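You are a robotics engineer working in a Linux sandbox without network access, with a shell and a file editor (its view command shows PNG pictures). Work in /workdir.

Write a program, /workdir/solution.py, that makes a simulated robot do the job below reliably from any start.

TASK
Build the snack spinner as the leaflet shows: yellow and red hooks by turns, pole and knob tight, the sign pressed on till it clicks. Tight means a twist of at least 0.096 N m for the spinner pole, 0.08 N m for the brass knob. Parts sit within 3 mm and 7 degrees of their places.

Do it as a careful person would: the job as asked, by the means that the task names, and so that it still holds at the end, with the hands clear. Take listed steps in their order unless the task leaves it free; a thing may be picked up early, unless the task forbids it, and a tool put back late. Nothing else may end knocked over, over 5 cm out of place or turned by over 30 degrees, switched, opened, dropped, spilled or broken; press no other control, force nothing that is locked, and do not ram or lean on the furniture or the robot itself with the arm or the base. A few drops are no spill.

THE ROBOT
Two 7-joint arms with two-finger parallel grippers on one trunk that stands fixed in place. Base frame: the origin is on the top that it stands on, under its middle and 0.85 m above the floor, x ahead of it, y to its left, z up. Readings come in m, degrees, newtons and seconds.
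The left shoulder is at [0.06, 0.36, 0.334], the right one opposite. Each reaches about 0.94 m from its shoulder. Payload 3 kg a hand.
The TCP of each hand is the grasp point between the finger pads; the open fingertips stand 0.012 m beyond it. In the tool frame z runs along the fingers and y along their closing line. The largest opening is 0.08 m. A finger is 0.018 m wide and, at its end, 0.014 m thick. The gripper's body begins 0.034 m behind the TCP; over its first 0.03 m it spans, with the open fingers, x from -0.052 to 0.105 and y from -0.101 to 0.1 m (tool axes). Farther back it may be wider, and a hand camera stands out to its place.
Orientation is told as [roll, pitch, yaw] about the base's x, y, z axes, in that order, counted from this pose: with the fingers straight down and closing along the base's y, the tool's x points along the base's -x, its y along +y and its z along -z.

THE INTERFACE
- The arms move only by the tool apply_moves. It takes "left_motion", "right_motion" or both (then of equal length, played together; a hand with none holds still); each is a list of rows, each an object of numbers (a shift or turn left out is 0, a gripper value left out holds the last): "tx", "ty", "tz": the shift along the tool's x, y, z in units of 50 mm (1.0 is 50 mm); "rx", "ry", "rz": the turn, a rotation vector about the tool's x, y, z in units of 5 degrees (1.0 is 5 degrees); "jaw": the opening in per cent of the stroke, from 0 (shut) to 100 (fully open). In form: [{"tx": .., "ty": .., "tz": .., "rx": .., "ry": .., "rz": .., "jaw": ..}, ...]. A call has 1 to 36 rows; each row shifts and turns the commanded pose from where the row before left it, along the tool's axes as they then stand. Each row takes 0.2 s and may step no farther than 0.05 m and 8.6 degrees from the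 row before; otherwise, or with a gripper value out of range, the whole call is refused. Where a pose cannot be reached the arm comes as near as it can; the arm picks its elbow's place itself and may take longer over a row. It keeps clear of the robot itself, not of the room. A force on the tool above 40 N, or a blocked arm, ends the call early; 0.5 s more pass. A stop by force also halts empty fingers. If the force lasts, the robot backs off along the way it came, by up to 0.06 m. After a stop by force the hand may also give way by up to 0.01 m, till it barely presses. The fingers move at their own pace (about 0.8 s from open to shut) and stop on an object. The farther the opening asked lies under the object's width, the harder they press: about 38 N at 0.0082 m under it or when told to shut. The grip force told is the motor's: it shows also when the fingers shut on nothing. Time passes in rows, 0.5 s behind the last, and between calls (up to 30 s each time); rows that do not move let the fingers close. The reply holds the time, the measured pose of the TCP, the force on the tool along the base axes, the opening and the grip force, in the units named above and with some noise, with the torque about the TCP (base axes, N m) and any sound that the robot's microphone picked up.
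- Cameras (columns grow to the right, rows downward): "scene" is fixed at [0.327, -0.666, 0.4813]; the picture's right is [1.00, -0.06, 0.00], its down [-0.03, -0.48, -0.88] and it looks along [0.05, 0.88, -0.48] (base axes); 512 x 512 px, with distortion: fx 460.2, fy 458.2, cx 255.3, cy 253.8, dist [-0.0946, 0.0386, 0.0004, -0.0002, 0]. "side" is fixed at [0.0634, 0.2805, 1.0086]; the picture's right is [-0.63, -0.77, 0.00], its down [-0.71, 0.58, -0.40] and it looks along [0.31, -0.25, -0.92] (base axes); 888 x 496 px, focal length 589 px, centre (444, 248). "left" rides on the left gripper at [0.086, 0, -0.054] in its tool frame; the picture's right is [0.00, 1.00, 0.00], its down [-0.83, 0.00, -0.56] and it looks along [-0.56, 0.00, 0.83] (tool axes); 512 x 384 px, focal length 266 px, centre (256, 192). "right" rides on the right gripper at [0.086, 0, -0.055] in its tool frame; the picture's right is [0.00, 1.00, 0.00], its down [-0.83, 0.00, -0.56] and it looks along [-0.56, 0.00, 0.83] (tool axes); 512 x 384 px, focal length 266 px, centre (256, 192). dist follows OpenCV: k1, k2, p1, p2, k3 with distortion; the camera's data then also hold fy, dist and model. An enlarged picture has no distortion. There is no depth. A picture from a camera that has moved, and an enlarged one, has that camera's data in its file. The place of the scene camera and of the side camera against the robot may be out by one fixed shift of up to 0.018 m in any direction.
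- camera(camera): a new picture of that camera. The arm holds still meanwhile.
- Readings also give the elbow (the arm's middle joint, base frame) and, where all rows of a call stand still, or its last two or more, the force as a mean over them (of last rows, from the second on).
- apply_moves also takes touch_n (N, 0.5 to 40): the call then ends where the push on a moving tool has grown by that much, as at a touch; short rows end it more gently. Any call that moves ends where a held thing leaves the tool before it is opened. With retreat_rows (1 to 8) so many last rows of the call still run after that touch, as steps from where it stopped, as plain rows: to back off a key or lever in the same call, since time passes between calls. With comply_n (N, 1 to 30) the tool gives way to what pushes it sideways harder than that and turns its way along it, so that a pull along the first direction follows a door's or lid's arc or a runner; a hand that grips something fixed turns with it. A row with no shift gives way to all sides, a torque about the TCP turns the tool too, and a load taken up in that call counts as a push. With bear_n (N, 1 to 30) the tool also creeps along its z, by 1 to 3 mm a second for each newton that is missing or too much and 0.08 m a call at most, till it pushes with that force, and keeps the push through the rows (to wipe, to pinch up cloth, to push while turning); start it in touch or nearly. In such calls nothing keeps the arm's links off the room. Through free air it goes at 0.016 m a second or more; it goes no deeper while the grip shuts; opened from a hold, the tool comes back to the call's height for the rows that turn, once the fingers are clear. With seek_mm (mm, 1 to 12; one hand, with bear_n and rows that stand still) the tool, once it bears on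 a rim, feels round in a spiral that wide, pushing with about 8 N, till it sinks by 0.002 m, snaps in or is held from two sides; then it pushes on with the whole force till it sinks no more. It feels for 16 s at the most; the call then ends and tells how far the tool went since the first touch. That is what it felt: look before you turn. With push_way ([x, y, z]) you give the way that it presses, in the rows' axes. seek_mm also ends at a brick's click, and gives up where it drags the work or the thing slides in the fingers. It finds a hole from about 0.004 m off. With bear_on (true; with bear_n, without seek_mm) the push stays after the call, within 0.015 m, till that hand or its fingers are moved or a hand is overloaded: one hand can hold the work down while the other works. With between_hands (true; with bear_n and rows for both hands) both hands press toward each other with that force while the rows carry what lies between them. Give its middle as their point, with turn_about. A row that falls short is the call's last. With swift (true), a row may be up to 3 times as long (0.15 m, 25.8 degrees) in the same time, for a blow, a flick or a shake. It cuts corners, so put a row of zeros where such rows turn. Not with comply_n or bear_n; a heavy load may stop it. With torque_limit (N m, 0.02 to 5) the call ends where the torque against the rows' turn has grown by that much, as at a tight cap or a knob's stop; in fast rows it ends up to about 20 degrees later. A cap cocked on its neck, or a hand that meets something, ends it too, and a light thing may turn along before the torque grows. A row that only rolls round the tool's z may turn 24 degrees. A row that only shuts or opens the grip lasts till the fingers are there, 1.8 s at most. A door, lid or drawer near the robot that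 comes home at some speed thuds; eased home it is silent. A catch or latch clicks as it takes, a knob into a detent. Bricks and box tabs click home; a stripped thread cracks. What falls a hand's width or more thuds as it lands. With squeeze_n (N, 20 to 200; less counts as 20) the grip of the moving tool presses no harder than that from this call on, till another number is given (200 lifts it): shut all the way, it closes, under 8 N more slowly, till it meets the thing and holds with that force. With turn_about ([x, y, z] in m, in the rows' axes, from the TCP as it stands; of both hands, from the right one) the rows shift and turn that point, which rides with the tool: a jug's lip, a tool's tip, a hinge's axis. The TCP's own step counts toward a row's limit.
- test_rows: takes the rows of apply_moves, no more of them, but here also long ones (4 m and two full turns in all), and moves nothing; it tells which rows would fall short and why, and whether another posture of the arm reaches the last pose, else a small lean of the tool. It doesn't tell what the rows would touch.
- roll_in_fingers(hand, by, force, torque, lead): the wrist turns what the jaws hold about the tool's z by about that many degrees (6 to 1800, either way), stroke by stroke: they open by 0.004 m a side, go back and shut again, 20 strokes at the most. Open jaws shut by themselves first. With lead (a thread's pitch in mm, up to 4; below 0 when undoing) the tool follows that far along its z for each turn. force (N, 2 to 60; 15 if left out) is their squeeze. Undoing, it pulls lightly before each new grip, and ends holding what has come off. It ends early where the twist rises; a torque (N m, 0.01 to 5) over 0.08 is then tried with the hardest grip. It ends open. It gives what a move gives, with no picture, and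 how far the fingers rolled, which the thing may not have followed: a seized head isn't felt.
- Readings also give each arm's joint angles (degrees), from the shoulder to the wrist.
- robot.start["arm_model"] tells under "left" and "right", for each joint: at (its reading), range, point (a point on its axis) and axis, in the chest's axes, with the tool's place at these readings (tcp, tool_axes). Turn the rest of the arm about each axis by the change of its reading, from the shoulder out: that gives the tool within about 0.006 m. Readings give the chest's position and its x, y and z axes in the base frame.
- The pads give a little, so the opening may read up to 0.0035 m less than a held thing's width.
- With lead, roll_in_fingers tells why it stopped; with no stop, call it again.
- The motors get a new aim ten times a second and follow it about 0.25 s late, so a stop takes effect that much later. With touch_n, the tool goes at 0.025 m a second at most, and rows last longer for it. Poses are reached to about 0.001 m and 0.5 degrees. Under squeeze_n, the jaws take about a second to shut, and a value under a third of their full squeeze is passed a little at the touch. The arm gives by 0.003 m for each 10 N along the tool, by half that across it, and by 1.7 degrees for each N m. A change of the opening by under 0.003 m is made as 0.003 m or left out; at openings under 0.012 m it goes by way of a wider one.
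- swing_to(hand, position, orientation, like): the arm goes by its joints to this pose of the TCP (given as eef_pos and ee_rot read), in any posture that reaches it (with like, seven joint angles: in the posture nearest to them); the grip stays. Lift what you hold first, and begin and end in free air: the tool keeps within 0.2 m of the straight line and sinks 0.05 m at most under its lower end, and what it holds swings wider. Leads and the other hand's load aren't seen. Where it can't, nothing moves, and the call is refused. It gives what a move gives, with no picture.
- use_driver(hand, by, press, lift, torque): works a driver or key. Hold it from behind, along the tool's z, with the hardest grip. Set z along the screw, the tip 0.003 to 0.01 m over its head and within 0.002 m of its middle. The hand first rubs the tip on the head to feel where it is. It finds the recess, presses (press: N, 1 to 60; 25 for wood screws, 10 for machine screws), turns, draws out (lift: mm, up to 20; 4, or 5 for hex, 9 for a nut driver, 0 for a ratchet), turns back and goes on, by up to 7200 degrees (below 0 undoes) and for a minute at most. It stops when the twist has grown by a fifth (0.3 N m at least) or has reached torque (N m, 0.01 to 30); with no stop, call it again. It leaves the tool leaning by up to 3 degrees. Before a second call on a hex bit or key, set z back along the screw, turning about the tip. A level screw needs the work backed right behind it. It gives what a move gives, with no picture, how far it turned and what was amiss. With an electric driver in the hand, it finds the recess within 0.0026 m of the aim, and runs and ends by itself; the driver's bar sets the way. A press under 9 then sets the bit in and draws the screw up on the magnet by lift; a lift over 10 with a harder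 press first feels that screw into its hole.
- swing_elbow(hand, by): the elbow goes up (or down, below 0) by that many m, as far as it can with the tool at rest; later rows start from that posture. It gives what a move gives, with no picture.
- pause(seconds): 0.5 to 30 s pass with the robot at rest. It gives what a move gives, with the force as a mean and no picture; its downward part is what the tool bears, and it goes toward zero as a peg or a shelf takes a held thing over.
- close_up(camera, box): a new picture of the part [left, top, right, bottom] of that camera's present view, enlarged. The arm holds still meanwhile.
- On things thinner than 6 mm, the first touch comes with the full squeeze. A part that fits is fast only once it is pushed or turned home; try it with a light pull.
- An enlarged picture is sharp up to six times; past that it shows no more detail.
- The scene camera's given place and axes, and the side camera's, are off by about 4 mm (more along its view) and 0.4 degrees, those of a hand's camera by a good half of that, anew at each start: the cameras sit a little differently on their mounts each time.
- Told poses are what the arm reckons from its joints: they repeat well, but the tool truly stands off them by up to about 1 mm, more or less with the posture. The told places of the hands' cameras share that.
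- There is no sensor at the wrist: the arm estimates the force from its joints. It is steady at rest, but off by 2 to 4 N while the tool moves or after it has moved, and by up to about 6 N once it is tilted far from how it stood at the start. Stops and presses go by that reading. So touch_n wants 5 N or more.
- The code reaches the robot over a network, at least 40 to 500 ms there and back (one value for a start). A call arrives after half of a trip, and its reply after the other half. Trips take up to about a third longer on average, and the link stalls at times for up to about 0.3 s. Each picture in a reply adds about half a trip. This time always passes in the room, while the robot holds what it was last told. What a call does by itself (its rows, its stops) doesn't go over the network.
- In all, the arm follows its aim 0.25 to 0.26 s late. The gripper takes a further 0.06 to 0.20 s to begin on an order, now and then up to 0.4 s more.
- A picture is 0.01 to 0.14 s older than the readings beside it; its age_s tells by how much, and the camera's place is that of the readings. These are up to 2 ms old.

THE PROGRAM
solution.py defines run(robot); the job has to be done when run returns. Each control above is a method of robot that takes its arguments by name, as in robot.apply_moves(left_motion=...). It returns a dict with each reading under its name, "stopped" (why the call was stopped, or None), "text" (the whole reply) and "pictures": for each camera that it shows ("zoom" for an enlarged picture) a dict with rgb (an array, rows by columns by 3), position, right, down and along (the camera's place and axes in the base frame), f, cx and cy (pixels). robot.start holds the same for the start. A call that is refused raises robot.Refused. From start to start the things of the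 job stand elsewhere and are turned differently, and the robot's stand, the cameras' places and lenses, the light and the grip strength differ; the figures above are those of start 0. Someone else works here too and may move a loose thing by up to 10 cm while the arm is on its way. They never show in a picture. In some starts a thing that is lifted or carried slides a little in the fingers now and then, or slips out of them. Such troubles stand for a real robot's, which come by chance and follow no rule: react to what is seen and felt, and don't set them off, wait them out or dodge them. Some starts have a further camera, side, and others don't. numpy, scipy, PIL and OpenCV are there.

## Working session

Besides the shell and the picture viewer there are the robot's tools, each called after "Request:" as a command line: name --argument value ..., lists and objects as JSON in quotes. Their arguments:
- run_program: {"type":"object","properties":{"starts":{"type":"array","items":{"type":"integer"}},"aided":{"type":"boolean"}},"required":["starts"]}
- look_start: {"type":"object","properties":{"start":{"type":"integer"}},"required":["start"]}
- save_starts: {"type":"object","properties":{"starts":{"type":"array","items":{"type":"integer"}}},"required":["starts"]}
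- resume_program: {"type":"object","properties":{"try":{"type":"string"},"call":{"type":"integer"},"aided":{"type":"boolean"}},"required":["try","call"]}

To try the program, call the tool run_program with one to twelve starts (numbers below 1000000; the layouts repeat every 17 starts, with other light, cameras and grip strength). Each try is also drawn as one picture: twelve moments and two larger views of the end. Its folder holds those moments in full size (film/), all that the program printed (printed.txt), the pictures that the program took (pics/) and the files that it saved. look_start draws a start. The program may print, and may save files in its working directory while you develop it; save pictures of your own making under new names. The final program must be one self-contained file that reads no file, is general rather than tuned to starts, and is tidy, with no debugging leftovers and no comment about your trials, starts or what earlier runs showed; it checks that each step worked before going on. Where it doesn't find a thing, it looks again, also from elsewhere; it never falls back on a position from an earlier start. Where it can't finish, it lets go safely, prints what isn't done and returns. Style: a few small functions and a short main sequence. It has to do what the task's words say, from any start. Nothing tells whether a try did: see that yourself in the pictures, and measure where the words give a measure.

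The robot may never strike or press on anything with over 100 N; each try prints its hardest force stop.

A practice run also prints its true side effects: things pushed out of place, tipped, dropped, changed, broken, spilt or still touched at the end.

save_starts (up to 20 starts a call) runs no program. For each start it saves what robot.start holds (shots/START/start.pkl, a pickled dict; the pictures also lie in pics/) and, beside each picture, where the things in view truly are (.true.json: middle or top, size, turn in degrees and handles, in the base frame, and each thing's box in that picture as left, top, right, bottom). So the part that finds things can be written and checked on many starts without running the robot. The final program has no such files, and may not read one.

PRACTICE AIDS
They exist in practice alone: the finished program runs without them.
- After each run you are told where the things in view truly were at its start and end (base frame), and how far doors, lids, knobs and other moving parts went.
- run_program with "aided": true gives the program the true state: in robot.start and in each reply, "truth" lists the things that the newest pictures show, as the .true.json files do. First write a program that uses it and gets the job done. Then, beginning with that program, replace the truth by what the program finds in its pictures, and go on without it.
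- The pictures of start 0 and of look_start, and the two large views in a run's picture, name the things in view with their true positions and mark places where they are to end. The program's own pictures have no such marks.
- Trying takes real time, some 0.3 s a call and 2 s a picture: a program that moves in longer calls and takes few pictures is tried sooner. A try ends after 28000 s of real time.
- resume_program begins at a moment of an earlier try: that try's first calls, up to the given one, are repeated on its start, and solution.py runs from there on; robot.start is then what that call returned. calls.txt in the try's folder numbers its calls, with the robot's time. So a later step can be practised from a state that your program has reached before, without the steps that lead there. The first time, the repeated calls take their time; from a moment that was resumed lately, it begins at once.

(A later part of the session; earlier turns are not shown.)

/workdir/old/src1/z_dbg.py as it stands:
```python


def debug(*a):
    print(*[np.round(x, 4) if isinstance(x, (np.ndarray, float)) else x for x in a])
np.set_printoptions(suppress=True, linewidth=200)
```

```bash
cd /workdir && cat src/d2_find.py src/z_dbg.py main.py
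```

```text
FINE, COARSE = range(0, 360, 4), range(0, 360, 45)
POLE_GRASPS = [(10, grips(153, [0])), (16, [grip for side in (90, -90) for grip in grips(-10, [0], shift(z=0.07) @ turn(Y, side))])]
RING_GRASPS = [(26, grips(1.5, [0, 15, -15, 30, 45]))]
HUB_GRASPS = [(58, grips(4, [0, 15, -15, 30])), (58, grips(-16, [0, 30, -45, 45], turn(Y, 180)))]
KNOB_GRASPS = [(26, [(shift(z=z) @ DOWN @ turn(Y, side * tilt) @ shift(z=-back), abs(tilt - 60) / 60 + 300 * (back - 0.006)) for side in (1, -1)
                     for tilt, z, back in ((0, 0.012, 0.006), (45, 0.016, 0.006), (60, 0.016, 0.006), (75, 0.016, 0.006), (90, 0.016, 0.006), (90, 0.013, 0.009))])]
SIGN_GRASPS = [(6, grips(42, [0, 15, -15])), (15, grips(-6, [0, -15], shift(z=0.003) @ turn(Z, 90) @ turn(Y, -90)))]
HOOK_GRASPS = [(7.8, [grip for side in (0, 180) for grip in grips(2.5, [0, 15, -15, 30, -30], shift(0.017) @ turn(Z, side))]),
               (7.8, [grip for side in (90, -90) for grip in grips(-2.7, [-15], shift(z=-0.011) @ turn(Z, side) @ turn(Y, -90))])]
HUB_RESTS = [T @ turn(Z, a) for T in lying(19) + lying(19, COARSE, 17) for a in (0, 15, 30, 45)]


class Cell:
    """The robot and what it knows of the things around it."""

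    def __init__(self, robot):
        self.robot, self.readings, self.sounds = robot, dict(robot.start), []
        self.arms = [Arm(self, "right"), Arm(self, "left")]
        self.leaflet = Part("leaflet", LEAFLET, lying(131, range(-21, 22, 3)))
        self.part_board = Part("part board", PART_BOARD, [])
        self.hook_board = Part("hook board", HOOK_BOARD, [])
        self.foot = Part("spinner foot", FOOT, lying(4.25))
        self.pole = Part("spinner pole", POLE, lying(19), None, POLE_GRASPS, ALL_ROUND, 9.5, lying(18, FINE, 90))
        self.ring = Part("bearing ring", RING, lying(9) + lying(10, COARSE, 30), None, RING_GRASPS, ALL_ROUND, 42)
        self.hub = Part("hub", HUB, HUB_RESTS, GREEN, HUB_GRASPS, ALL_ROUND, 34, lying(16, tilt=180) + lying(34, FINE[::2], 90))
        self.knob = Part("brass knob", KNOB, lying(19, FINE[::2], 90) + lying(20), YELLOW, KNOB_GRASPS, ALL_ROUND, 5)
        self.sign = Part("sign", SIGN, lying(47, range(0, 180, 6)), TEAL, SIGN_GRASPS, [0, 180], 11, lying(10, FINE, 95, X))
        self.hooks = [Part(f"{colour} hook", HOOK, lying(29, FINE), hues, HOOK_GRASPS, [0], 15, lying(12, FINE, 90, X) + lying(12, FINE, -90, X))
                      for colour, hues in (("yellow", YELLOW), ("red", RED)) for _ in range(3)]
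        self.parts = [self.foot, self.hub, self.sign, self.knob, *self.hooks, self.pole, self.ring, self.part_board, self.hook_board]
        self.room = []  # what stands round the work
        self.unseen = UNSEEN  # avoided until it has been looked at
        self.slid = 0  # how many cm the hooks' board has been slid away from the robot

    def holder(self, part):
        return next((arm for arm in self.arms if arm.held is part), None)

    def loose(self, parts):
        """Those of the parts that are neither on the spinner nor in a hand."""
        return [part for part in parts if part.base is not self.foot and not self.holder(part)]

    def spinner(self, but=None):
        """The foot and all that is on it, as one part."""
        shapes = [FOOT] + [part.shape.moved(part.place) for part in self.parts if part.base is self.foot and part is not but]
        whole = Part("spinner", Shape([s for shape in shapes for s in shape.solids], [h for shape in shapes for h in shape.holes]), [])
        whole.pose = self.foot.pose
        return whole

    def screens(self, but=()):
        return [solid for part in self.parts if part not in but for solid in part.solids]

    def obstacles(self, but=()):
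        dome = [] if self.foot.pose is None else placed(self.foot.pose, DOME)
        return LIMITS + self.unseen + self.room + dome + self.screens(but)


# The table, the wall behind it, the height that the arms keep under, and the robot's mast with its foot.
LIMITS = [box((-1, 1), (-2, 2), (-1, 0)), box((0.68, 1), (-2, 2), (0, 2)), box((0.12, 1), (-2, 2), (0.9, 2)),
          box((-0.4, 0.02), (-0.03, 0.03), (0, 1)), box((-0.3, 0.05), (-0.05, 0.05), (0, 0.12))]
UNSEEN = [box((0.15, 1), (-1, 1), (0, 0.3)), box((0.19, 1), (0.52, 1), (0, 2))]  # the room over the table, and beside it


# ---------------------------------------------------------------- finding things

# Places for a hand's camera: x, y, z, the way that it faces and how far it looks up from straight down.
LOOKOUTS = [(0.3, -0.1, 0.48, 0, 8), (0.3, 0.3, 0.48, 0, 8), (0.2, 0.05, 0.58, 0, 30), (0.5, -0.1, 0.48, 180, 20),
            (0.35, 0.2, 0.48, -90, 20), (0.33, -0.3, 0.48, 90, 20), (0.2, 0.15, 0.58, 0, 30), (0.2, -0.15, 0.48, 0, 0)]


def scan(part, view, screens):
    """The likeliest poses of the part on the table, judged from a whole picture."""
    step = max(0.0025, part.shape.solids[0][1].max() / 18)
    spots = np.stack(np.meshgrid(np.arange(0.05, 0.66, step), np.arange(-0.45, 0.65, step), [0.025]), -1).reshape(-1, 3)
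    spots = spots[view.shows(spots)]
    spots = spots[~hidden(spots, view.eye[:3, 3], view.screens + screens)] * [1, 1, 0]
    tint = cv2.GaussianBlur(view.coloured(part.hues) * 1.0, (0, 0), 4) if part.hues else np.ones(view.size[::-1])
    bare, poses, scores = View(view.picture, view.eye, []), [np.zeros((0, 4, 4))], [[]]
    for rest in part.lies:
        likely = spots[view.shows(spots[:, None] + carry(rest, [part.shape.low, part.shape.high, part.mark])).all(1)]
        columns, rows = view.project(likely + carry(rest, [part.mark])).round().astype(int).T
        weights, tiles = tint[rows, columns], np.floor(likely / (40 * step)) @ (1, 100, 0)
        for tile in np.unique(tiles[weights > 0.2]):
            chosen = (tiles == tile) & (weights > 0.2)
            near = rest + np.pad(likely[chosen, :, None], ((0, 0), (0, 1), (3, 0)))
            score = np.sqrt(weights[chosen]) * support(part.shape, near.mean(0), [bare], near, 0.6 + 200 * step)
            poses.append(near[np.argsort(-score)[:300]])
            scores.append(-np.sort(-score)[:300])
    return likeliest(np.concatenate(poses), np.concatenate(scores), 14, [part.mark], min(0.03, part.shape.radius))


def overlap(part, T, view):
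    """How well the part at that pose covers a patch of its colour, from 0 to 1."""
    tint, eye = view.coloured(part.hues)[::3, ::3], view.eye[:3, 3]
    pixels = 3 * np.stack(np.indices(tint.shape)[::-1], -1).reshape(-1, 2)
    inside = hidden(eye + 2 * view.rays(pixels), eye, placed(T, part.shape.solids)).reshape(tint.shape)
    near = cv2.dilate(inside.astype(np.uint8), np.ones((21, 21))) > 0
    return (tint & inside).sum() / (1 + (inside | tint & near).sum())


def recognise(part, guess, view, screens):
    """Try all the ways that the part may lie near the guess; give the best merit and its pose."""
    spot = shift(*carry(guess, [part.mark])[0, :2])
    step = 4 * norm(view.eye[:3, 3] - spot[:3, 3]) / view.f
    moves = grid((5 * step, 5 * step, 0), step)
    found = fits(part.shape, [guess] + [spot @ rest for rest in part.lies], [view], lambda T: moves @ T, part.play, screens)

    def merit(T, quality):
        plain = 0.8 if T[Z, Z] < -0.9 else 1  # upside down, a part has fewer edges to show and fits more easily
        return quality * plain * part.shape.exposed(T, view, screens) ** 2 * (0.4 + overlap(part, T, view) if part.hues else 1)

    return max(((merit(T, quality), T) for T, quality in found), key=lambda f: f[0])


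def look_for(cell, arm, view, wanted):
    """Zoom in on the likely places for these parts, which look alike, and give a pose to those that are found."""
    part, screens, found = max(wanted, key=lambda twin: twin.dropped), cell.room + cell.screens(), []
    taken = [twin.pose for twin in cell.parts if twin.name == part.name and twin.pose is not None]

    def best(least):
        poses = np.array(taken + [T for merit, T in found if merit > least]).reshape(-1, 4, 4)
        merits = np.array([9] * len(taken) + [merit for merit, _ in found if merit > least])
        return likeliest(poses, merits, len(taken + wanted), [part.mark], 0.015)[len(taken):]

    for guess in scan(part, view, cell.room):
        zoom = arm.picture(*part.sweep(guess))
        found.append(recognise(part, guess, zoom, screens))
        if found[-1][0] > 0.3: keep("%s %.2f" % (part.name, found[-1][0]), [zoom], part.shape, found[-1][1])
        if len(best(0.5)) == len(wanted):
            break
    debug("  look", part.name, np.array([m for m, _ in found]), *[np.r_[carry(T, [part.shape.middle])[0] * 1000, angle_between(T[:3, 2], np.eye(3)[2])].round() for T in best(0.35)])
    for twin, T in zip(wanted, sorted(best(0.35), key=lambda T: (T[Z, Z] > 0.5, T[X, 3]))):
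        twin.pose, twin.fallen = T, bool(twin.falls and T[Z, Z] < 0.5)


def survey(cell, parts, lookouts=LOOKOUTS):
    """Look over the table from one place after the other until these parts are found; give the arm that looked last."""
    for part in parts:
        part.base = part.place = None
    for x, y, z, yaw, pitch in lookouts:
        arm = cell.arms[y > 0.1]
        arm.other.park()
        if not arm.held:
            arm.jaws(0)
        try:
            arm.go([[shift(x, y, z) @ turn(Z, yaw) @ DOWN @ turn(Y, -pitch) @ turn(Z, 90) @ inv(CAMERA)]])
        except Trouble:
            continue
        view = arm.picture()
        for _, twins in itertools.groupby([part for part in parts if part.pose is None], lambda part: part.name):
            look_for(cell, arm, view, list(twins))
        if all(part.pose is not None for part in parts):
            return arm
    raise Trouble("not found: " + ", ".join(part.name for part in parts if part.pose is None))


def bottles_in(view):
    """The space taken by the green bottles on the right, as a list of solids."""
    count, labels, stats, _ = cv2.connectedComponentsWithStats(view.coloured((70, 170), 0.15).astype(np.uint8))
    glass = np.isin(labels, [k for k in range(1, count) if stats[k, cv2.CC_STAT_AREA] > 0.012 * labels.size])
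    y = view.at_height(np.argwhere(glass)[:, ::-1], 0)[:, Y]
    return [box((0.2, 1), (-1, np.percentile(y[y < -0.1], 99.9)), (0, 0.28))] if (y < -0.1).any() else []


def find_parts(cell):
    """Find the loose parts, and by the sign on its peg their board."""
    parts = cell.loose([cell.hub, cell.sign, cell.knob, cell.pole, cell.ring])
    if parts:
        survey(cell, parts)
    if cell.sign in parts and cell.sign.pose[Z, Z] > 0.98:
        boards = shift(*cell.sign.pose[:2, 3]) @ turn(Z, heading(cell.sign.pose[:3, X]) + np.array([90, -90])) @ shift(PEGS[1][X] * -MM)
        near = cell.pole if cell.part_board.pose is None else cell.part_board
        cell.part_board.pose = min(boards, key=lambda T: norm((T - near.pose)[:2, 3]))


def find_hooks(cell):
    """Find the loose hooks, and by them their board."""
    hooks, board = cell.loose(cell.hooks), cell.hook_board
    if hooks:
        survey(cell, hooks, LOOKOUTS[1:] + LOOKOUTS[:1])
    racked = [hook for hook in hooks if not hook.fallen]
    if racked:
        x, y, _ = np.median([hook.pose[:3, 3] for hook in racked], 0)
        row = shift(x, y, 0.021) @ turn(Z, heading(sum(hook.pose[:3, X] for hook in racked)))
        board.pose = row if len(racked) == 6 else row @ shift(y=(inv(row) @ board.pose)[Y, 3])
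    for hook in racked:
        hook.base, hook.pose = board, hook.pose


def look_round(cell):
    """Set up the cameras, then find the parts and what stands round them."""
    for arm in cell.arms:
        arm.move(shift(*np.minimum(0, (0.5, 0.36, 9) - arm.tool[:3, 3])) @ arm.tool)
        if not arm.calibrate():
            arm.park()
            if not arm.calibrate():
                raise Trouble(f"the {arm.name} camera does not show its fingers")
    arm = survey(cell, [cell.leaflet], LOOKOUTS[2:] + LOOKOUTS[:2])
    cell.room = bottles_in(arm.picture()) + [box((-0.003, 0.2), (-0.215, 0.215), (0, 0.3), cell.leaflet.pose @ turn(Y, 28))]
    survey(cell, [cell.foot])
    find_parts(cell)
    find_hooks(cell)
    cell.room.append(box((0.19, 1), (cell.hook_board.pose[Y, 3] + 0.118, 1), (0, 2)))  # the rack beside the table
    cell.unseen = []
    debug("room", [(at[:3, 3] + half * [0, s, 0]).round(3) for (at, half, _), s in zip(cell.room, (1, 0, -1))])


import pickle
LOG = []
def debug(*a):
    with open('log.txt', 'a') as f: _print(*[np.round(x, 2) if isinstance(x, (np.ndarray, float)) else x for x in a], file=f)
_print = print
def print(*a, **k):
    _print(*a, **k); debug('!!', *a)
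np.set_printoptions(suppress=True, linewidth=200)
def keep(tag, views, shape, T):
    for v in views:
        im = v.rgb[:, :, ::-1].copy()
        p = shape.outline(T, v)[:, :3]
        for u in v.project(carry(T, p)): cv2.circle(im, tuple(int(x * 16) for x in u), 12, (255, 0, 255), -1, cv2.LINE_AA, 4)
        cv2.putText(im, '%d %s' % (len(LOG), tag), (3, 14), 0, 0.5, (0, 255, 255), 1)
        cv2.imwrite('k%03d.jpg' % len(LOG), im); LOG.append(0)
def say(A,tag):
    r=A.cell.readings; t=r['text']
    debug('  '+tag,'t=%.0f'%r['time_s'],(A.tool[:3,3]*1000).round(1),'F',A.read('ft_force').round(1),'w',A.read('width')*1000,'g',A.read('grip_force'),'|',str(r['stopped'])[:70],'|',' '.join(l for l in t.split('\n') if not l.startswith(('left_','right_','time_s','chest','right joints','left joints','stopped in row')))[:200])
def truths(c,cam='scene'):
    return {t['name']:t for t in c.robot.camera(camera=cam).get('truth',[])}

class Counted:
    def __init__(s, robot, n=0): s.__dict__.update(r=robot, n=n)
    def __getattr__(s, k):
        v = getattr(s.r, k)
        if k in ('start', 'Refused'): return v
        def f(*a, **kw):
            out = v(*a, **kw); s.__dict__['n'] += 1
            return out
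        return f
def save_state(c, step):
    ps = c.parts + [c.leaflet]
    st = dict(step=step, n=c.robot.n, readings=c.readings, poses=[(p.base and ps.index(p.base), p.place) for p in ps], flags=[(p.dropped, p.fallen) for p in ps],
              arms=[{k: (ps.index(v) if isinstance(v, Part) else v) for k, v in a.__dict__.items() if k not in ('cell', 'robot')} for a in c.arms],
              extra={k: v for k, v in c.__dict__.items() if k not in ('robot', 'readings', 'arms', 'parts', 'hooks') and not isinstance(v, Part)})
    pickle.dump(st, open('ck%d.pkl' % step, 'wb')); debug('== checkpoint', step, 'call', c.robot.n, 't', c.readings['time_s'])
def load_state(robot, path):
    st = pickle.load(open(path, 'rb'))
    class S: start = dict(st['readings'], pictures=dict(left=None, right=None))
    c = Cell(S); c.robot = Counted(robot, st['n']); ps = c.parts + [c.leaflet]
    for p, (b, T) in zip(ps, st['poses']): p.base, p.place = None if b is None else ps[b], T
    for p, f in zip(ps, st.get('flags', ())): p.dropped, p.fallen = f
    for a, d in zip(c.arms, st['arms']):
        a.__dict__.update(d); a.robot = c.robot; a.held = None if a.held is None else ps[a.held]
    c.__dict__.update(st['extra'])
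    return c, st['step']


def run(robot):
    if RESUME:
        cell, first = load_state(robot, RESUME)
    else:
        cell, first = Cell(Counted(robot)), 0
        look_round(cell)
    try:
        for k, step in enumerate(plan(cell)):
            if first <= k < LAST:
                save_state(cell, k)
                persist(cell, *step)
        save_state(cell, min(k + 1, LAST))
        print("DONE")
    except Trouble as trouble:
        print("FAILED", trouble)
    withdraw(cell)
```

```bash
cd /workdir && cat src/e_job.py
```

```text
# ---------------------------------------------------------------- handling

GIVE = 0.0003  # how far the arm gives for each newton
OPEN_BY = 0.014  # how much wider than a part the fingers open
FEEL_ROUND = sorted(grid((0.0026, 0.0013, 0), 0.0013)[:, :2, 3], key=lambda p: norm(p * [1, 2.1]))  # along and across the camera's view
STROKE = turn(Z, [-30, -60, -90, -120])
TIGHT, TWIST_NOISE = 0.096, 0.06  # in N m: the twist wanted, and the scatter of one reading of it
BOARD_WEIGHT = 3.2  # in N: the least that the hand feels when the hooks' board comes up with a hook
MEETINGS = [shift(0.4, 0, 0.42) @ turn(Z, yaw) @ turn(X, tilt) @ turn(Z, spin)  # ways to hold a part out to the other hand
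            for tilt in (0, 45, 90) for yaw in (COARSE if tilt else [0]) for spin in COARSE]
STANDING = (0.003, 0.003, 0.0005, 0.4, 0.4, 5)  # the play of a part that stands level on something


def above(T, height):
    return shift(z=height) @ T


def differ(a, b, distance, degrees):
    change = inv(a) @ b
    return norm(change[:3, 3]) > distance or np.degrees(norm(rotvec_of(change))) > degrees


def locate(part, views, guesses, screens, reach, yaws=(0,)):
    """Find the part anew near one of the guesses, each a pose with its play. A level stand is preferred."""
    found = [(*best_fit(part.shape, T, views, (grid(reach, 0.001)[:, None] @ T @ turn(Z, yaws)).reshape(-1, 4, 4), play, screens), play)
             for T, play in guesses]
    T, quality, _ = max(found, key=lambda f: f[1] + 0.07 * (f[2] is STANDING))
    D = inv(part.pose) @ T; debug("  locate", part.name, np.array([f[1] for f in found]), T[:3, 3] * 1000, D[:3, 3] * 1000, np.degrees(rotvec_of(D)).round(1)); keep("%s %.2f" % (part.name, quality), views, part.shape, T)
    if quality < 0.22:
        part.base = part.place = None
        raise Trouble(f"the {part.name} is not where it was")
    part.pose = T


def locate_spinner(cell, views, but=None, yaw=30, reach=0.008):
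    spinner = cell.spinner(but)
    if not cell.hub.base or but is cell.hub:
        yaw = 0.001
    try:
        locate(spinner, views, [(spinner.pose, (0.003, 0.003, 0.0007, 0.1, 0.1, yaw))], but.solids if but else [], (reach, reach, 0), np.arange(-yaw, yaw, 3))
    finally:
        cell.foot.pose = spinner.pose


def levelled(part):
    return shift(*carry(part.pose, [part.mark])[0]) @ turn(Z, heading(part.pose[:3, X])) @ shift(*-part.mark)


def rested(cell, part, T, eye=(0.3, 0.1, 9)):
    """That pose of the part, drawn along the line of sight until it just stands on the table or a board."""
    points = carry(T, [point for point in part.shape.points if point[Z] > -0.0001])  # without a hook's peg
    ground = np.zeros(len(points))
    for at, half, _ in (board.solids[0] for board in (cell.part_board, cell.hook_board)):
        ground[(abs(carry(inv(at), points)) < half - 0.004)[:, :2].all(1)] = at[Z, 3] + half[Z]
    sunk, sight = (ground - points[:, Z]).max(), eye - T[:3, 3]
    return shift(*sight / sight[Z] * sunk) @ T if sunk > -0.006 else T


def likely_pose(cell, part):
    """The part's pose, with a slight tilt and a small error of height taken out."""
    return rested(cell, part, levelled(part) if part.pose[Z, Z] > 0.98 else part.pose)


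def look_closely(cell, part, views, reach):
    """Find the part anew, standing level or as it was thought to lie."""
    guesses = [] if part.base else [(part.pose, part.play)]
    if part.pose[Z, Z] > 0.7:
        guesses.append((rested(cell, part, levelled(part)), STANDING))
    locate(part, views, guesses, cell.screens([part]), (reach, reach, 0), np.arange(-10, 11) if len(part.spins) < 3 else (0,))
    part.pose = rested(cell, part, part.pose, views[-1].eye[:3, 3])


def fingers_round(part):
    return finger_balls(part.width) + finger_balls(part.width + OPEN_BY)


def least_cost(options):
    return options[0][0] if options else 99


def way_down(cell, part, seat):
    """Places for the part over its seat: well clear of the spinner, just clear of it, near the rim, and home."""
    clear = cell.spinner().shape.high[Z] - seat[Z, 3] - part.shape.low[Z] + 0.012
    return [shift(z=z) for z in (clear + 0.03, clear, part.depth + 0.008, 0)]


def seat_cost(cell, arm, part, hold, seats):
    """How hard it is for that arm to set the part, held so, on one of the seats."""
    ways = [[cell.foot.pose @ seat @ T @ hold for T in stops] for stops in [way_down(cell, part, seats[0])] for seat in seats]
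    return least_cost(arm.choose(ways, None, fingers_round(part), cell.obstacles([part]), True, 1))


def grip_options(cell, part, holds, seats=(), then=()):
    """Ways to take the part, make these moves with it and set it on one of the seats, as (cost, arm, hold, posture)."""
    moving = [part] + [hook for hook in cell.hooks if len(then) and part in cell.hooks and hook.base is part.base]
    at, solids, options = likely_pose(cell, part), cell.obstacles(moving), []
    for arm in [arm for arm in cell.arms if not arm.held]:
        holds_costs = [(hold, cost + (seat_cost(cell, arm, part, hold, seats) if seats else 0)) for hold, cost in holds]
        tries = [(spin @ hold, cost) for hold, cost in holds_costs for spin in part.spins]
        ways = [[above(at @ hold, 0.05), at @ hold] + [at @ T @ hold for T in then] for hold, _ in tries]
        costs = [cost + 6 * abs(way[1][Z, Y]) + 0.5 * (arm.name == "left") for way, (_, cost) in zip(ways, tries)]
        options += [(cost, arm, tries[i][0], q) for cost, i, q in arm.choose(ways, costs, fingers_round(part), solids, True)]
    return sorted(options, key=lambda option: option[0])


def hover(cell, part, *plan):
    """Bring a hand over the part, in the best way for what is planned with it."""
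    for cost, arm, hold, q in grip_options(cell, part, *plan)[:6]:
        arm.other.park()
        arm.jaws(part.width + OPEN_BY)
        if arm.swing(q):
            debug("grip", part.name, arm.name, cost, "tilt", angle_between((part.pose @ hold)[:3, 2], -np.eye(3)[2]), q.round(), "t", cell.readings["time_s"])
            return arm, hold
    raise Trouble(f"no hand can take the {part.name}")


def reach_for(cell, part, holds, seats=(), then=()):
    """Put the open fingers of a hand round the part."""
    for _ in range(3):
        planned = part.pose = likely_pose(cell, part)
        arm, hold = hover(cell, part, holds, seats, then)
        middle, radius = part.shape.extent(planned)
        views = [arm.picture(middle, max(radius, 0.05))]
        look_closely(cell, part, views, 0.01)
        if not differ(planned, part.pose, 0.005, 6):
            break
    arm.settle(above(part.pose @ hold, 0.025))
    look_closely(cell, part, views + [arm.picture((part.pose @ hold @ (0, 0, 0.008, 1))[:3], part.width / 2 + 0.022)], 0.002)
    if arm.feel(part.pose @ hold) > 0.002:
        raise Trouble(f"something is in the way at the {part.name}")
    return arm, hold


def take(cell, part, seats=()):
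    """Pick the part up."""
    arm, hold = reach_for(cell, part, part.holds, seats)
    width = arm.jaws(0); say(arm, "shut")
    if abs(width - part.width) > 0.003:
        arm.jaws(part.width + OPEN_BY)
        raise Trouble(f"the fingers missed the {part.name}")
    if part.base is cell.hook_board:  # a hook that is wedged askew in its hole would lift the board
        part.place = part.place @ turn(Z, np.clip(-heading(part.place[:3, X]), -4, 4)); debug("  square", np.degrees(rotvec_of(inv(arm.tool) @ part.pose @ hold)))
        arm.move(part.pose @ hold)
    arm.held, arm.grip, arm.source = part, inv(hold), part.pose
    arm.move(above(arm.tool, 0.02), 0.005)
    arm.rows([{}] * 4); debug("  lift", part.name, arm.name, arm.push)
    if part.base is cell.hook_board and arm.push < -BOARD_WEIGHT:
        arm.move(part.pose @ hold, 0.005)
        let_go(arm)
        raise Trouble(f"the {part.name} sticks in its board")
    part.base = part.place = None
    arm.move(above(arm.tool, 0.03))
    return arm


def measure_grip(arm):
    """Find how the held part really lies in the fingers."""
    T, shape = arm.tool @ arm.grip, arm.held.shape.moved(arm.grip)
    views = [arm.picture(*arm.held.shape.extent(T), with_load=False), arm.picture(T[:3, 3], 0.025, with_load=False)]
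    pitches = np.arange(-12, 12, np.degrees(0.0006 / shape.radius))
    slides = (grid((0.007, 0, 0.009), 0.001)[:, None] @ turn(Y, pitches)).reshape(-1, 4, 4)
    firm = fit(shape, arm.tool, views, (0.0003, 0.0003, 0.0005, 0.5, 0.8, 1))
    slid = best_fit(shape, arm.tool, views, arm.tool @ slides, (0.002, 0.0003, 0.003, 0.5, 3, 1))
    tool, quality = slid if slid[1] > firm[1] + 0.1 else firm
    D = inv(arm.tool) @ tool; debug("  held", arm.held.name, quality, "%.2f/%.2f" % (firm[1], slid[1]), D[:3, 3] * 1000, np.degrees(rotvec_of(D)).round(1)); keep("held %.2f" % quality, views, shape, tool)
    if quality < 0.2:
        raise Trouble(f"the {arm.held.name} does not show between the fingers")
    arm.grip = inv(arm.tool) @ tool @ arm.grip


def hand_over(cell, part):
    """Pick up a part that has fallen over, and pass it to the other hand, which takes it the right way up."""
    giver = cell.holder(part) or take(cell, part)
    taker, (width, holds), back = giver.other, part.grasps[0], shift(z=-0.05)
    measure_grip(giver)
    costs = [least_cost(taker.choose([[T @ holds[0][0] @ back, T @ holds[0][0]]], alone=True)) for T in MEETINGS]
    k = giver.go([[T @ inv(giver.grip), T @ inv(giver.grip) @ back] for T in MEETINGS], costs); debug("  meet", k, costs[k], giver.name, giver.joints)
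    measure_grip(giver)
    at, solids = giver.tool @ giver.grip, cell.obstacles() + placed(giver.tool, hand_solids(part.width))
    holds, costs = zip(*[(spin @ hold @ shift(z=-0.001), cost) for hold, cost in holds for spin in part.spins])
    taker.jaws(width * MM + OPEN_BY)
    hold = holds[taker.go([[at @ hold @ back, at @ hold] for hold in holds], costs, solids=solids)]; debug("  taker", taker.joints)
    taker.settle(at @ hold @ shift(z=-0.025))
    if taker.feel(at @ hold) > 0.003 or abs(taker.jaws(0) - width * MM) > 0.003:
        say(taker, "missed")
        taker.jaws(width * MM + OPEN_BY)
        taker.move(taker.tool @ back)
        raise Trouble(f"the {taker.name} hand does not get hold of the {part.name}")
    say(taker, "took")
    taker.held, taker.grip, taker.source = part, inv(hold), above(shift(*giver.source[:3, 3]), 0.01)
    giver.held = None
    giver.jaws(part.width + OPEN_BY)
    part.fallen = False
    giver.move(giver.tool @ back); say(giver, "gave")
    giver.park()


def lookouts(cell, arm, seat):
    """Two places for the held part, high and low, from which the camera sees past it to the seat."""
    part, spinner = arm.held, cell.spinner()
    across = np.cross(arm.grip[Y, :3], (0, 0, 1))

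    def seen(aside):
        edges = spinner.shape.outline(spinner.pose, arm.view_from(spinner.pose @ seat @ aside @ inv(arm.grip)))
        return np.exp(-norm(edges[:, :3] - above(seat, part.depth)[:3, 3], axis=1) / 0.03).sum()

    return [max((shift(*across * s) @ T for s in np.arange(-0.075, 0.08, 0.025)), key=seen) for T in way_down(cell, part, seat)[:2]]


def line_up(cell, arm, seats, then):
    """Bring the held part just over one of the seats, looking at both on the way; tell which seat it is."""
    def tool(T):
        return cell.foot.pose @ T @ inv(arm.grip)

    part, views = arm.held, []
    straight = way_down(cell, part, seats[0])
    plans = [(seat, first + straight[1:]) for first in (lookouts(cell, arm, seats[0]), straight[:2]) for seat in seats]
    ways = [[tool(seat @ T) for T in [*stops, *then]] for seat, stops in plans]
    seat, stops = plans[arm.go(ways, np.repeat([0, 5], len(seats)), fingers=fingers_round(part))]
    debug("  at", arm.joints.round(), stops[0][:3, 3] * 1000, stops[1][:3, 3] * 1000, "t", cell.readings["time_s"])
    for k, T in enumerate(stops[:4]):
        if k in (0, 3):
            measure_grip(arm)
        arm.move(tool(seat @ T))
        views.append(arm.picture(above(cell.foot.pose @ seat, part.depth)[:3, 3], 0.04))
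        if k in (1, 3):
            locate_spinner(cell, views)
    return seat


def lower(arm, seat):
    """Steer the held part down until it meets something; tell how high over the seat that is."""
    free, depth, log = arm.push, arm.held.depth, []
    while True:
        x, y, height = (arm.tool @ arm.grip - seat)[:3, 3]; log.append((x * 1000, y * 1000, height * 1000, arm.push - free))
        if arm.push - free > 7 or height < -0.005:
            break
        steer = -0.8 * (height > depth - 0.001)
        arm.move(shift(steer * x, steer * y, -0.003 if 0.004 < height < depth - 0.004 else -0.0015) @ arm.tool)
    debug("   ", " ".join("%.1f,%.1f,%.1f(%.0f)" % tuple(e) for e in log[4:-2:3] + log[-2:]))
    arm.move(above(arm.tool, (arm.push - free) * GIVE)); say(arm, "down")
    return height


def bring(cell, part, seats, then=()):
    """Set the part on one of the seats, which are given in the foot's frame. The fingers stay shut on it."""
    arm = cell.holder(part) or take(cell, part, seats)
    seat = line_up(cell, arm, seats, then)
    across = arm.tool[:3, Y] * [1, 1, 0]
    for a, b in FEEL_ROUND:
        aim = shift(*a * np.cross(across, (0, 0, 1)) + b * across) @ cell.foot.pose @ seat
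        if part.depth < 0.006:  # too shallow to judge by sight, so feel first how high the rim is
            aim = above(aim, lower(arm, shift(*0.005 * across) @ aim) - part.depth)
            arm.move(above(arm.tool, 0.007))
        if lower(arm, aim) < max(0.55 * part.depth, part.depth - 0.01):
            arm.held, part.base, part.place = None, cell.foot, seat.copy()
            return arm
        arm.move(above(arm.tool, 0.005))
        measure_grip(arm)
    raise Trouble(f"the {part.name} does not go on to the spinner")


def let_go(arm):
    arm.held = None
    arm.jaws(min(arm.read("width"), 0.06) + OPEN_BY)
    arm.move(above(arm.tool, 0.05))


def check_seat(cell, arm, part):
    """Look whether the part sits where it should."""
    seat, (middle, radius) = part.place, part.shape.extent(part.pose)
    views = [arm.picture(middle, radius + 0.02), arm.picture(part.pose[:3, 3], 0.035)]
    locate_spinner(cell, views, part)
    locate(part, views, [(part.pose, (0.001, 0.001, 0.01, 0.7, 0.7, 5))], cell.screens([part]), (0.001, 0.001, part.depth))
    away, sight = (part.pose - cell.foot.pose @ seat)[:3, 3], unit((part.pose - views[0].eye)[:3, 3])
    if norm(np.cross(away, sight)) > 0.002 and max(norm(away[:2]), away[Z]) > 0.003:
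        raise Trouble(f"the {part.name} is not seated")
    part.place[:3, 3] = seat[:3, 3]


def stroke(arm, part, hold, degrees, lead, squeeze, **options):
    """Turn the part by that much, open the fingers and turn back; tell the twist that was on them."""
    arm.settle(shift(*(part.pose @ hold)[:3, 3]) @ turn(Z, heading(-arm.tool[:3, X])) @ DOWN)
    arm.jaws(0, squeeze)
    arm.roll(degrees, lead, **options)
    loaded = arm.read("torque")[Z]
    arm.jaws(part.width + 0.008)
    twist = loaded - arm.read("torque")[Z]
    arm.roll(-degrees)
    return twist


def screw(arm, part, hold, lead, level, squeeze):
    """Run the part down its thread to that level, then tighten it until the fingers slip on it with enough twist.

    The last strokes are short and press on the part, so that the foot neither turns nor wanders.
    """
    while part.place[Z, 3] > level + lead / 20:
        stroke(arm, part, hold, 120, lead, 20)
        part.place[Z, 3] -= lead / 3
    part.place[Z, 3], twists = level, []
    for k in range(30):
        twists.append(stroke(arm, part, hold, 24, lead, squeeze + 2 * max(0, k - 6), bear_n=12))
        if any(np.mean(twists[-n:]) > TIGHT + 2.5 * TWIST_NOISE / n ** 0.5 for n in range(4, k + 2)):
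            debug("  twists", np.array(twists), arm.cell.sounds)
            return let_go(arm)
    debug("  twists", np.array(twists), arm.cell.sounds)
    raise Trouble(f"the {part.name} does not get tight")


def guide(cell, hooks, moves):
    """Straddle one of the hooks with the fingers and lead it, with what it sits in, through these moves."""
    def then(hook):
        return inv(hook.pose) @ moves[[len(moves) // 2, -1]] @ hook.pose

    hook = min(hooks, key=lambda hook: least_cost(grip_options(cell, hook, hook.holds, then=then(hook))))
    place = hook.place
    arm, _ = reach_for(cell, hook, hook.holds, then=then(hook))
    arm.jaws(hook.width + 0.004)
    arm.follow(moves @ arm.tool); say(arm, "guided")
    hook.base.pose, hook.place = moves[-1] @ hook.base.pose, place
    let_go(arm)
    return arm


# ---------------------------------------------------------------- the steps

def seats_at(height, yaws=ALL_ROUND):
    return list(turn(Z, yaws) @ shift(z=height * MM))


def fit_pole(cell, pole):
    """Set the pole on the foot's stud, start its thread before letting go, and screw it down."""
    if pole.base:
        arm, _ = reach_for(cell, pole, pole.holds, then=STROKE)
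    else:
        arm = bring(cell, pole, seats_at(26.5), STROKE)
        arm.follow([pole.pose @ turn(Z, -a) @ shift(z=-a / 360 * 0.0015) @ inv(pole.pose) @ arm.tool for a in range(8, 121, 8)])
        arm.jaws(pole.width + 0.008)
        arm.roll(-120)
        pole.place[Z, 3] -= 0.0005
    screw(arm, pole, pole.holds[0][0], lead=0.0015, level=0.022, squeeze=60)
    pole.place = shift(z=0.022)
    check_seat(cell, arm, pole)


def put_on(cell, part, seats):
    arm = bring(cell, part, seats)
    let_go(arm)
    check_seat(cell, arm, part)


def fit_knob(cell, knob):
    if not knob.base:
        let_go(bring(cell, knob, seats_at(210)))
    arm, hold = reach_for(cell, knob, grips(2, [0]), then=STROKE)
    screw(arm, knob, hold, lead=0.001, level=0.204, squeeze=20)
    knob.place = shift(z=0.204)
    check_seat(cell, arm, knob)


def slide_board(cell, hook):
    """Where this hook or one of its colour is too near the robot or the leaflet for a hand, slide their board a little."""
    board, racked = cell.hook_board, [h for h in cell.hooks if h.base is cell.hook_board]
    home, costs = board.pose, {}
    for cm in sorted(range(-2 - cell.slid, 5 - cell.slid), key=abs):
        board.pose = shift(cm / 100) @ home
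        picks = [min(least_cost(grip_options(cell, h, h.holds)), 99 if h is hook else 15) for h in racked if h.name == hook.name]
        costs[cm] = max(picks) + 0.4 * abs(cm) + 2 * (cm != 0) + 5 * (cell.slid + cm > 3)
        if costs[0] < 6:
            break
    board.pose, cm = home, min(costs, key=costs.get); debug("slide", cm, {k: round(float(v), 1) for k, v in costs.items()})
    if cm:
        guide(cell, racked, np.array([shift(x) for x in np.linspace(0, cm / 100 + 0.008 * np.sign(cm), 11)[1:]]))
        cell.slid += cm
        find_hooks(cell)


def hole(cell, k):
    return cell.hub.place @ turn(Z, 60 * k) @ shift(0.019, 0, 0.022) @ turn(Y, 1.5)  # a hook droops a little


def free_holes(cell, hook):
    """The holes that keep the colours by turns."""
    hung = {round(heading(carry(inv(cell.hub.place), [h.place[:3, 3]])[0]) / 60) % 6: h for h in cell.hooks if h.base is cell.foot and h is not hook}
    return [k for k in range(6) if k not in hung and all((k - j) % 2 == (h.name != hook.name) for j, h in hung.items())]


def turn_hub(cell, hook, seats):
    """Turn the hub, by a hook that hangs on it, until one of the seats is where a hand can put this hook in."""
    hung, home, arm, costs = [h for h in cell.hooks if h.base is cell.foot], cell.foot.pose, cell.holder(hook), {}
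    for steps in range(-6, 7) if hung else [0]:
        cell.foot.pose = home @ turn(Z, 30 * steps)
        cost = seat_cost(cell, arm, hook, inv(arm.grip), seats) if arm else least_cost(grip_options(cell, hook, hook.holds, seats))
        costs[steps] = cost + 0.3 * abs(steps) + 1.2 * (steps != 0)
    cell.foot.pose, steps = home, min(costs, key=costs.get); debug("hub", np.array(list(costs.values())), steps)
    while steps:
        n = np.clip(steps, -2, 2)
        guide(cell, hung, cell.foot.pose @ turn(Z, np.linspace(0, 30 * n, 13)[1:]) @ inv(cell.foot.pose))
        steps -= n


def hang(cell, hook):
    seats = [hole(cell, k) for k in free_holes(cell, hook)]
    if hook.base is cell.hook_board:
        slide_board(cell, hook)
    if hook.base is not cell.foot:
        turn_hub(cell, hook, seats)
    put_on(cell, hook, seats)


def press_sign(cell, sign):
    cell.sounds = []
    arm = bring(cell, sign, seats_at(233.5, heading(cell.hub.place[:3, X]) + np.arange(0, 360, 60)))
    for force in (10, 15, 20, 25, 30):
        if "snap" not in cell.sounds:
            arm.rows([{}] * 5, bear_n=force); say(arm, "bear %d" % force)
    let_go(arm)
    if "snap" not in cell.sounds:
        raise Trouble("the sign did not click")
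    check_seat(cell, arm, sign)


def clear_hands(cell):
    for arm in cell.arms:
        if arm.tool[Z, 3] < 0.33:
            if arm.held:
                arm.move(above(arm.tool, 0.05))
            else:
                let_go(arm)


def recover(cell):
    """Get the hands clear and, if anything has been lost from sight, look round again."""
    clear_hands(cell)
    if any(part.place is None and not cell.holder(part) for part in cell.parts):
        foot_lost = cell.foot.pose is None
        cell.unseen = UNSEEN[:1]
        if foot_lost:
            arm = survey(cell, [cell.foot])
            locate_spinner(cell, [arm.picture(above(cell.foot.pose, 0.12)[:3, 3], 0.14)], yaw=180, reach=0.004)
        find_parts(cell)
        find_hooks(cell)
        cell.unseen = []


def put_back(cell, arm):
    """Set the held part down where it was taken."""
    place = arm.source @ inv(arm.grip)
    arm.go([[above(place, 0.05)]])
    arm.feel(above(place, -0.002))
    let_go(arm)


def withdraw(cell):
    """End with both hands empty and clear of the work."""
    clear_hands(cell)
    for arm in cell.arms:
        if arm.held:
            put_back(cell, arm)
        arm.park()


def persist(cell, step, part, *details):
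    """Carry out a step, and try again where it goes wrong."""
    for attempt in range(5):
        try:
            if attempt:
                recover(cell)
            if part.fallen:
                hand_over(cell, part)
            return step(cell, part, *details)
        except Trouble as trouble:
            print(f"{part.name}: {trouble}")
    raise Trouble(f"gave up at the {part.name}")


def plan(cell):
    return [(fit_pole, cell.pole), (put_on, cell.ring, seats_at(172)), (put_on, cell.hub, seats_at(180)), (fit_knob, cell.knob),
            *[(hang, hook) for hook in cell.hooks], (press_sign, cell.sign)]
```

```bash
cd /workdir && grep -n "step\|does not go" runs/067_start80/log.txt | head -30; cat runs/067_start80/printed.txt | head
```

```text
146:!! yellow hook: the yellow hook does not go on to the spinner
yellow hook: the yellow hook does not go on to the spinner
DONE
```

```bash
cd /workdir && sed -n 88,175p runs/067_start80/log.txt | cut -c1-220; ls runs/067_start80 | head -20
```

```text
slide 0 {0: 3.5}
hub [6.22] 0
grip yellow hook right 6.22 tilt 0.0 [  54.   70.   40.   54.  -41.   67. -177.] t 986.1
  locate yellow hook [0.6] [268.03 412.03  21.  ] [-0.39 -0.73 -0.  ] [0.  0.  0.1]
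  locate yellow hook [0.61] [268.04 412.28  21.08] [-0.24 -0.01  0.06] [ 0.   0.  -0.1]
  shut t=995 [266.9 395.5  35.7] F [0.5 0.4 2.3] w 6.9 g 38.3 | None | 
  square [ 0.09  0.04 -0.14]
  lift yellow hook right 0.9
  at [ 52.   6.   7. 113.  -2.  62. -41.] [ 0.    0.   99.39] [ 0.    0.   69.39] t 1007.3
  held yellow hook 0.6 0.60/0.62 [-0.24  0.09 -0.69] [-0.   0.2 -0.4]
  locate spinner [0.53] [369.03  93.69   0.45] [ 0.43 -0.26  0.29] [ 0.   0.  -1.3]
  held yellow hook 0.64 0.64/0.65 [0.01 0.17 0.04] [-0.  -0.3  0.1]
  locate spinner [0.58] [368.91  93.86   0.35] [-0.13  0.15 -0.1 ] [ -0.   -0.  -22.4]
    -0.6,-0.0,16.0(0) -0.3,0.1,14.0(4) -0.1,0.5,13.6(6) -0.0,0.6,13.7(10)
  down t=1036 [370.5 129.6 229.4] F [-0.2  1.7  6. ] w 6.9 g 37.8 | None | 
  held yellow hook 0.3 0.30/0.31 [ 0.1  -0.04  0.36] [-0.  -0.2  0.1]
    0.6,0.2,14.0(6) 0.4,1.1,13.4(10)
  down t=1044 [370.8 128.3 230.1] F [0.4 2.7 6. ] w 6.9 g 37.8 | None | 
  held yellow hook 0.3 0.30/0.31 [-0.    0.04  0.  ] [-0.   0.2 -0. ]
    0.5,0.2,14.8(6) 0.6,0.4,14.8(7)
  down t=1052 [370.9 131.1 230.9] F [-0.1 -0.1  3.9] w 6.9 g 38.1 | None | 
  held yellow hook 0.29 0.29/0.29 [-0.04 -0.03 -0.13] [-0.  -0.1  0. ]
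    -0.0,0.4,14.8(6) 0.2,0.6,14.7(7)
  down t=1061 [371.1 127.1 230.8] F [0.4 3.7 4.8] w 6.9 g 37.8 | None | 
  held yellow hook 0.26 0.26/0.28 [-0.05 -0.08 -0.16] [-0.   0.1  0.1]
    -0.2,-0.3,15.1(5) -0.1,-0.2,15.0(7)
  down t=1068 [369.9 131.8 230.8] F [-0.1  0.1  2.8] w 6.9 g 37.9 | None | 
  held yellow hook 0.32 0.32/0.33 [ 0.14 -0.03  0.51] [ 0.  -0.3 -0.2]
    0.0,-0.2,13.5(3) 0.0,0.1,13.3(5) 0.1,0.2,13.3(8)
  down t=1078 [371.8 129.3 229.7] F [-0.9  1.2  5. ] w 6.9 g 38.2 | None | 
  held yellow hook 0.27 0.27/0.28 [-0.08 -0.01 -0.31] [-0.   0.1  0. ]
    0.2,0.1,15.0(7) -0.2,0.1,14.9(8)
  down t=1086 [368.7 128.8 230.8] F [-0.6  1.   6.1] w 6.9 g 38.2 | None | 
  held yellow hook 0.26 0.26/0.26 [0.03 0.14 0.1 ] [-0.   0.1  0. ]
    0.1,0.6,13.8(4) 0.2,0.6,13.7(6) 0.3,1.0,13.5(10)
  down t=1096 [372.3 129.3 229.7] F [-0.5  1.1  6.2] w 6.9 g 37.6 | None | 
  held yellow hook 0.26 0.26/0.26 [ 0.02 -0.15  0.1 ] [-0.  0.  0.]
    -0.0,0.4,14.7(7) 0.1,0.4,14.6(8)
  down t=1104 [369.3 128.1 230.9] F [-0.7  1.8  6.7] w 6.9 g 37.4 | None | 
  held yellow hook 0.25 0.25/0.25 [-0.01 -0.02  0.01] [-0.  0. -0.]
    0.1,-0.4,14.3(4) 0.2,0.3,14.2(7)
  down t=1112 [371.8 131.3 230.4] F [-1.6 -0.8  5.9] w 6.9 g 38.4 | None | 
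  held yellow hook 0.27 0.27/0.27 [-0.03 -0.17 -0.07] [-0.  -0.1 -0. ]
    -0.3,0.4,14.6(7) -0.2,0.6,14.5(8)
  down t=1121 [368.5 130.7 230.8] F [0.2 1.9 6.4] w 6.9 g 37.6 | None | 
  held yellow hook 0.26 0.26/0.26 [-0.04  0.19 -0.12] [ 0.   0.  -0.2]
    0.2,0.6,14.8(6) -0.0,0.6,14.9(7)
  down t=1130 [371.6 127.2 231.1] F [1.9 4.6 6.7] w 6.9 g 38.5 | None | 
  held yellow hook 0.28 0.28/0.29 [-0.01  0.15 -0.06] [ 0.  -0.1  0.2]
    -1.0,0.6,15.6(5) -0.9,0.6,15.2(8)
  down t=1137 [368.6 127.1 231.3] F [-0.4  9.2  2.1] w 6.9 g 38.0 | None | 
  held yellow hook 0.27 0.27/0.27 [0.   0.06 0.  ] [-0.  0.  0.]
    0.6,0.1,14.5(6) 0.3,0.4,14.5(9)
  down t=1146 [371.8 132.3 230.5] F [ 0.9 -0.3  2.8] w 6.9 g 38.3 | None | 
  held yellow hook 0.3 0.30/0.31 [ 0.   -0.13  0.01] [ 0.  -0.1  0. ]
    -0.0,-0.1,14.9(4) -0.0,0.7,14.6(6) 0.1,0.6,14.5(8)
  down t=1156 [368.9 132.  230.5] F [-0.2  2.1  5.2] w 6.9 g 37.8 | None | 
  held yellow hook 0.28 0.28/0.29 [0.07 0.15 0.26] [-0. -0.  0.]
!! yellow hook: the yellow hook does not go on to the spinner
hub [1.84] 0
  at [ 40.   9.  18. 110.  -4.  64. -17.] [ 0.   -0.   99.39] [ 0.   -0.   69.39] t 1162.2
  held yellow hook 0.62 0.62/0.66 [-0.09 -0.13 -0.26] [ 0.   0.5 -0.2]
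  locate spinner [0.6] [368.88  93.59   0.18] [ 0.09 -0.25 -0.18] [-0.   0.  -0.1]
  held yellow hook 0.62 0.62/0.65 [-0.07  0.1  -0.27] [-0.   0.3 -0.1]
  locate spinner [0.6] [368.86  93.52   0.27] [ 0.02 -0.08  0.09] [-0.  0. -0.]
    -0.2,0.2,16.4(-0) 0.9,-0.0,12.6(-0) 0.8,0.1,4.2(-1) 1.0,0.2,0.3(3) 1.0,0.2,0.1(6) 0.7,0.0,-0.2(8)
  down t=1196 [378.1 128.7 215.4] F [-1.6 -1.1  6.4] w 6.9 g 37.7 | None | 
  locate spinner [0.57] [369.36  93.92   0.06] [ 0.26  0.59 -0.21] [ 0.  -0.  -1.6]
  locate yellow hook [0.61] [374.07 112.29 202.26] [-0.11 -0.01  0.25] [0.  0.1 0.3]
== checkpoint 5 call 864 t 1200.1
slide 0 {0: 1.8}
hub [5.72 5.42 5.08 4.62 4.48 4.17 2.87 5.73 6.04 5.65 5.24 5.35 5.72] 0
grip yellow hook right 2.87 tilt 15.0 [ 69.  55.   3.  75.   3.  36. -17.] t 1216.2
  locate yellow hook [0.6] [307.25 407.81  20.97] [ 0.35 -1.92 -0.03] [ 0.  -0.   0.5]
  locate yellow hook [0.64] [307.33 407.51  20.81] [ 0.25  0.1  -0.19] [-0.  -0.1 -0.1]
  shut t=1227 [306.2 389.1  37.4] F [-1.   1.1  1.6] w 6.9 g 38.3 | None | 
  square [ 0.19 -0.23 -0.04]
  lift yellow hook right 2.4
  at [-34.  15.  90. 122.   1.  56. -80.] [-50.     0.    99.39] [-75.     0.    69.39] t 1239.7
  held yellow hook 0.58 0.58/0.60 [-0.09 -0.13 -0.31] [ 0.  -0.2 -0.3]
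  locate spinner [0.64] [369.32  93.64  -0.36] [ 0.09 -0.26 -0.42] [-0.   0.  -0.1]
  held yellow hook 0.56 0.56/0.59 [-0.09  0.3  -0.27] [0.  0.7 0.1]
  locate spinner [0.61] [369.1   93.7   -0.75] [-0.22 -0.06 -0.39] [0. 0. 0.]
    -0.7,-0.5,17.8(0) 0.0,0.9,13.3(-1) 0.3,0.6,7.5(0) 0.1,0.3,1.2(0) 0.4,0.4,0.2(6) 0.3,0.5,0.2(9)
  down t=1280 [395.9  68.  216.9] F [1.1 0.7 6.1] w 6.9 g 37.8 | None | 
  locate spinner [0.63] [368.59  94.66  -0.74] [-0.92  0.58  0.02] [-0.  -0.   0.3]
  locate yellow hook [0.57] [382.09  81.15 201.47] [ 0.14 -0.15  0.16] [0.  0.1 0.2]
== checkpoint 6 call 915 t 1283.2
calls.txt
ck0.pkl
ck1.pkl
ck10.pkl
ck11.pkl
ck2.pkl
ck3.pkl
ck4.pkl
ck5.pkl
ck6.pkl
ck7.pkl
ck8.pkl
ck9.pkl
film.png
k000.jpg
k001.jpg
k002.jpg
k003.jpg
k004.jpg
k005.jpg
```

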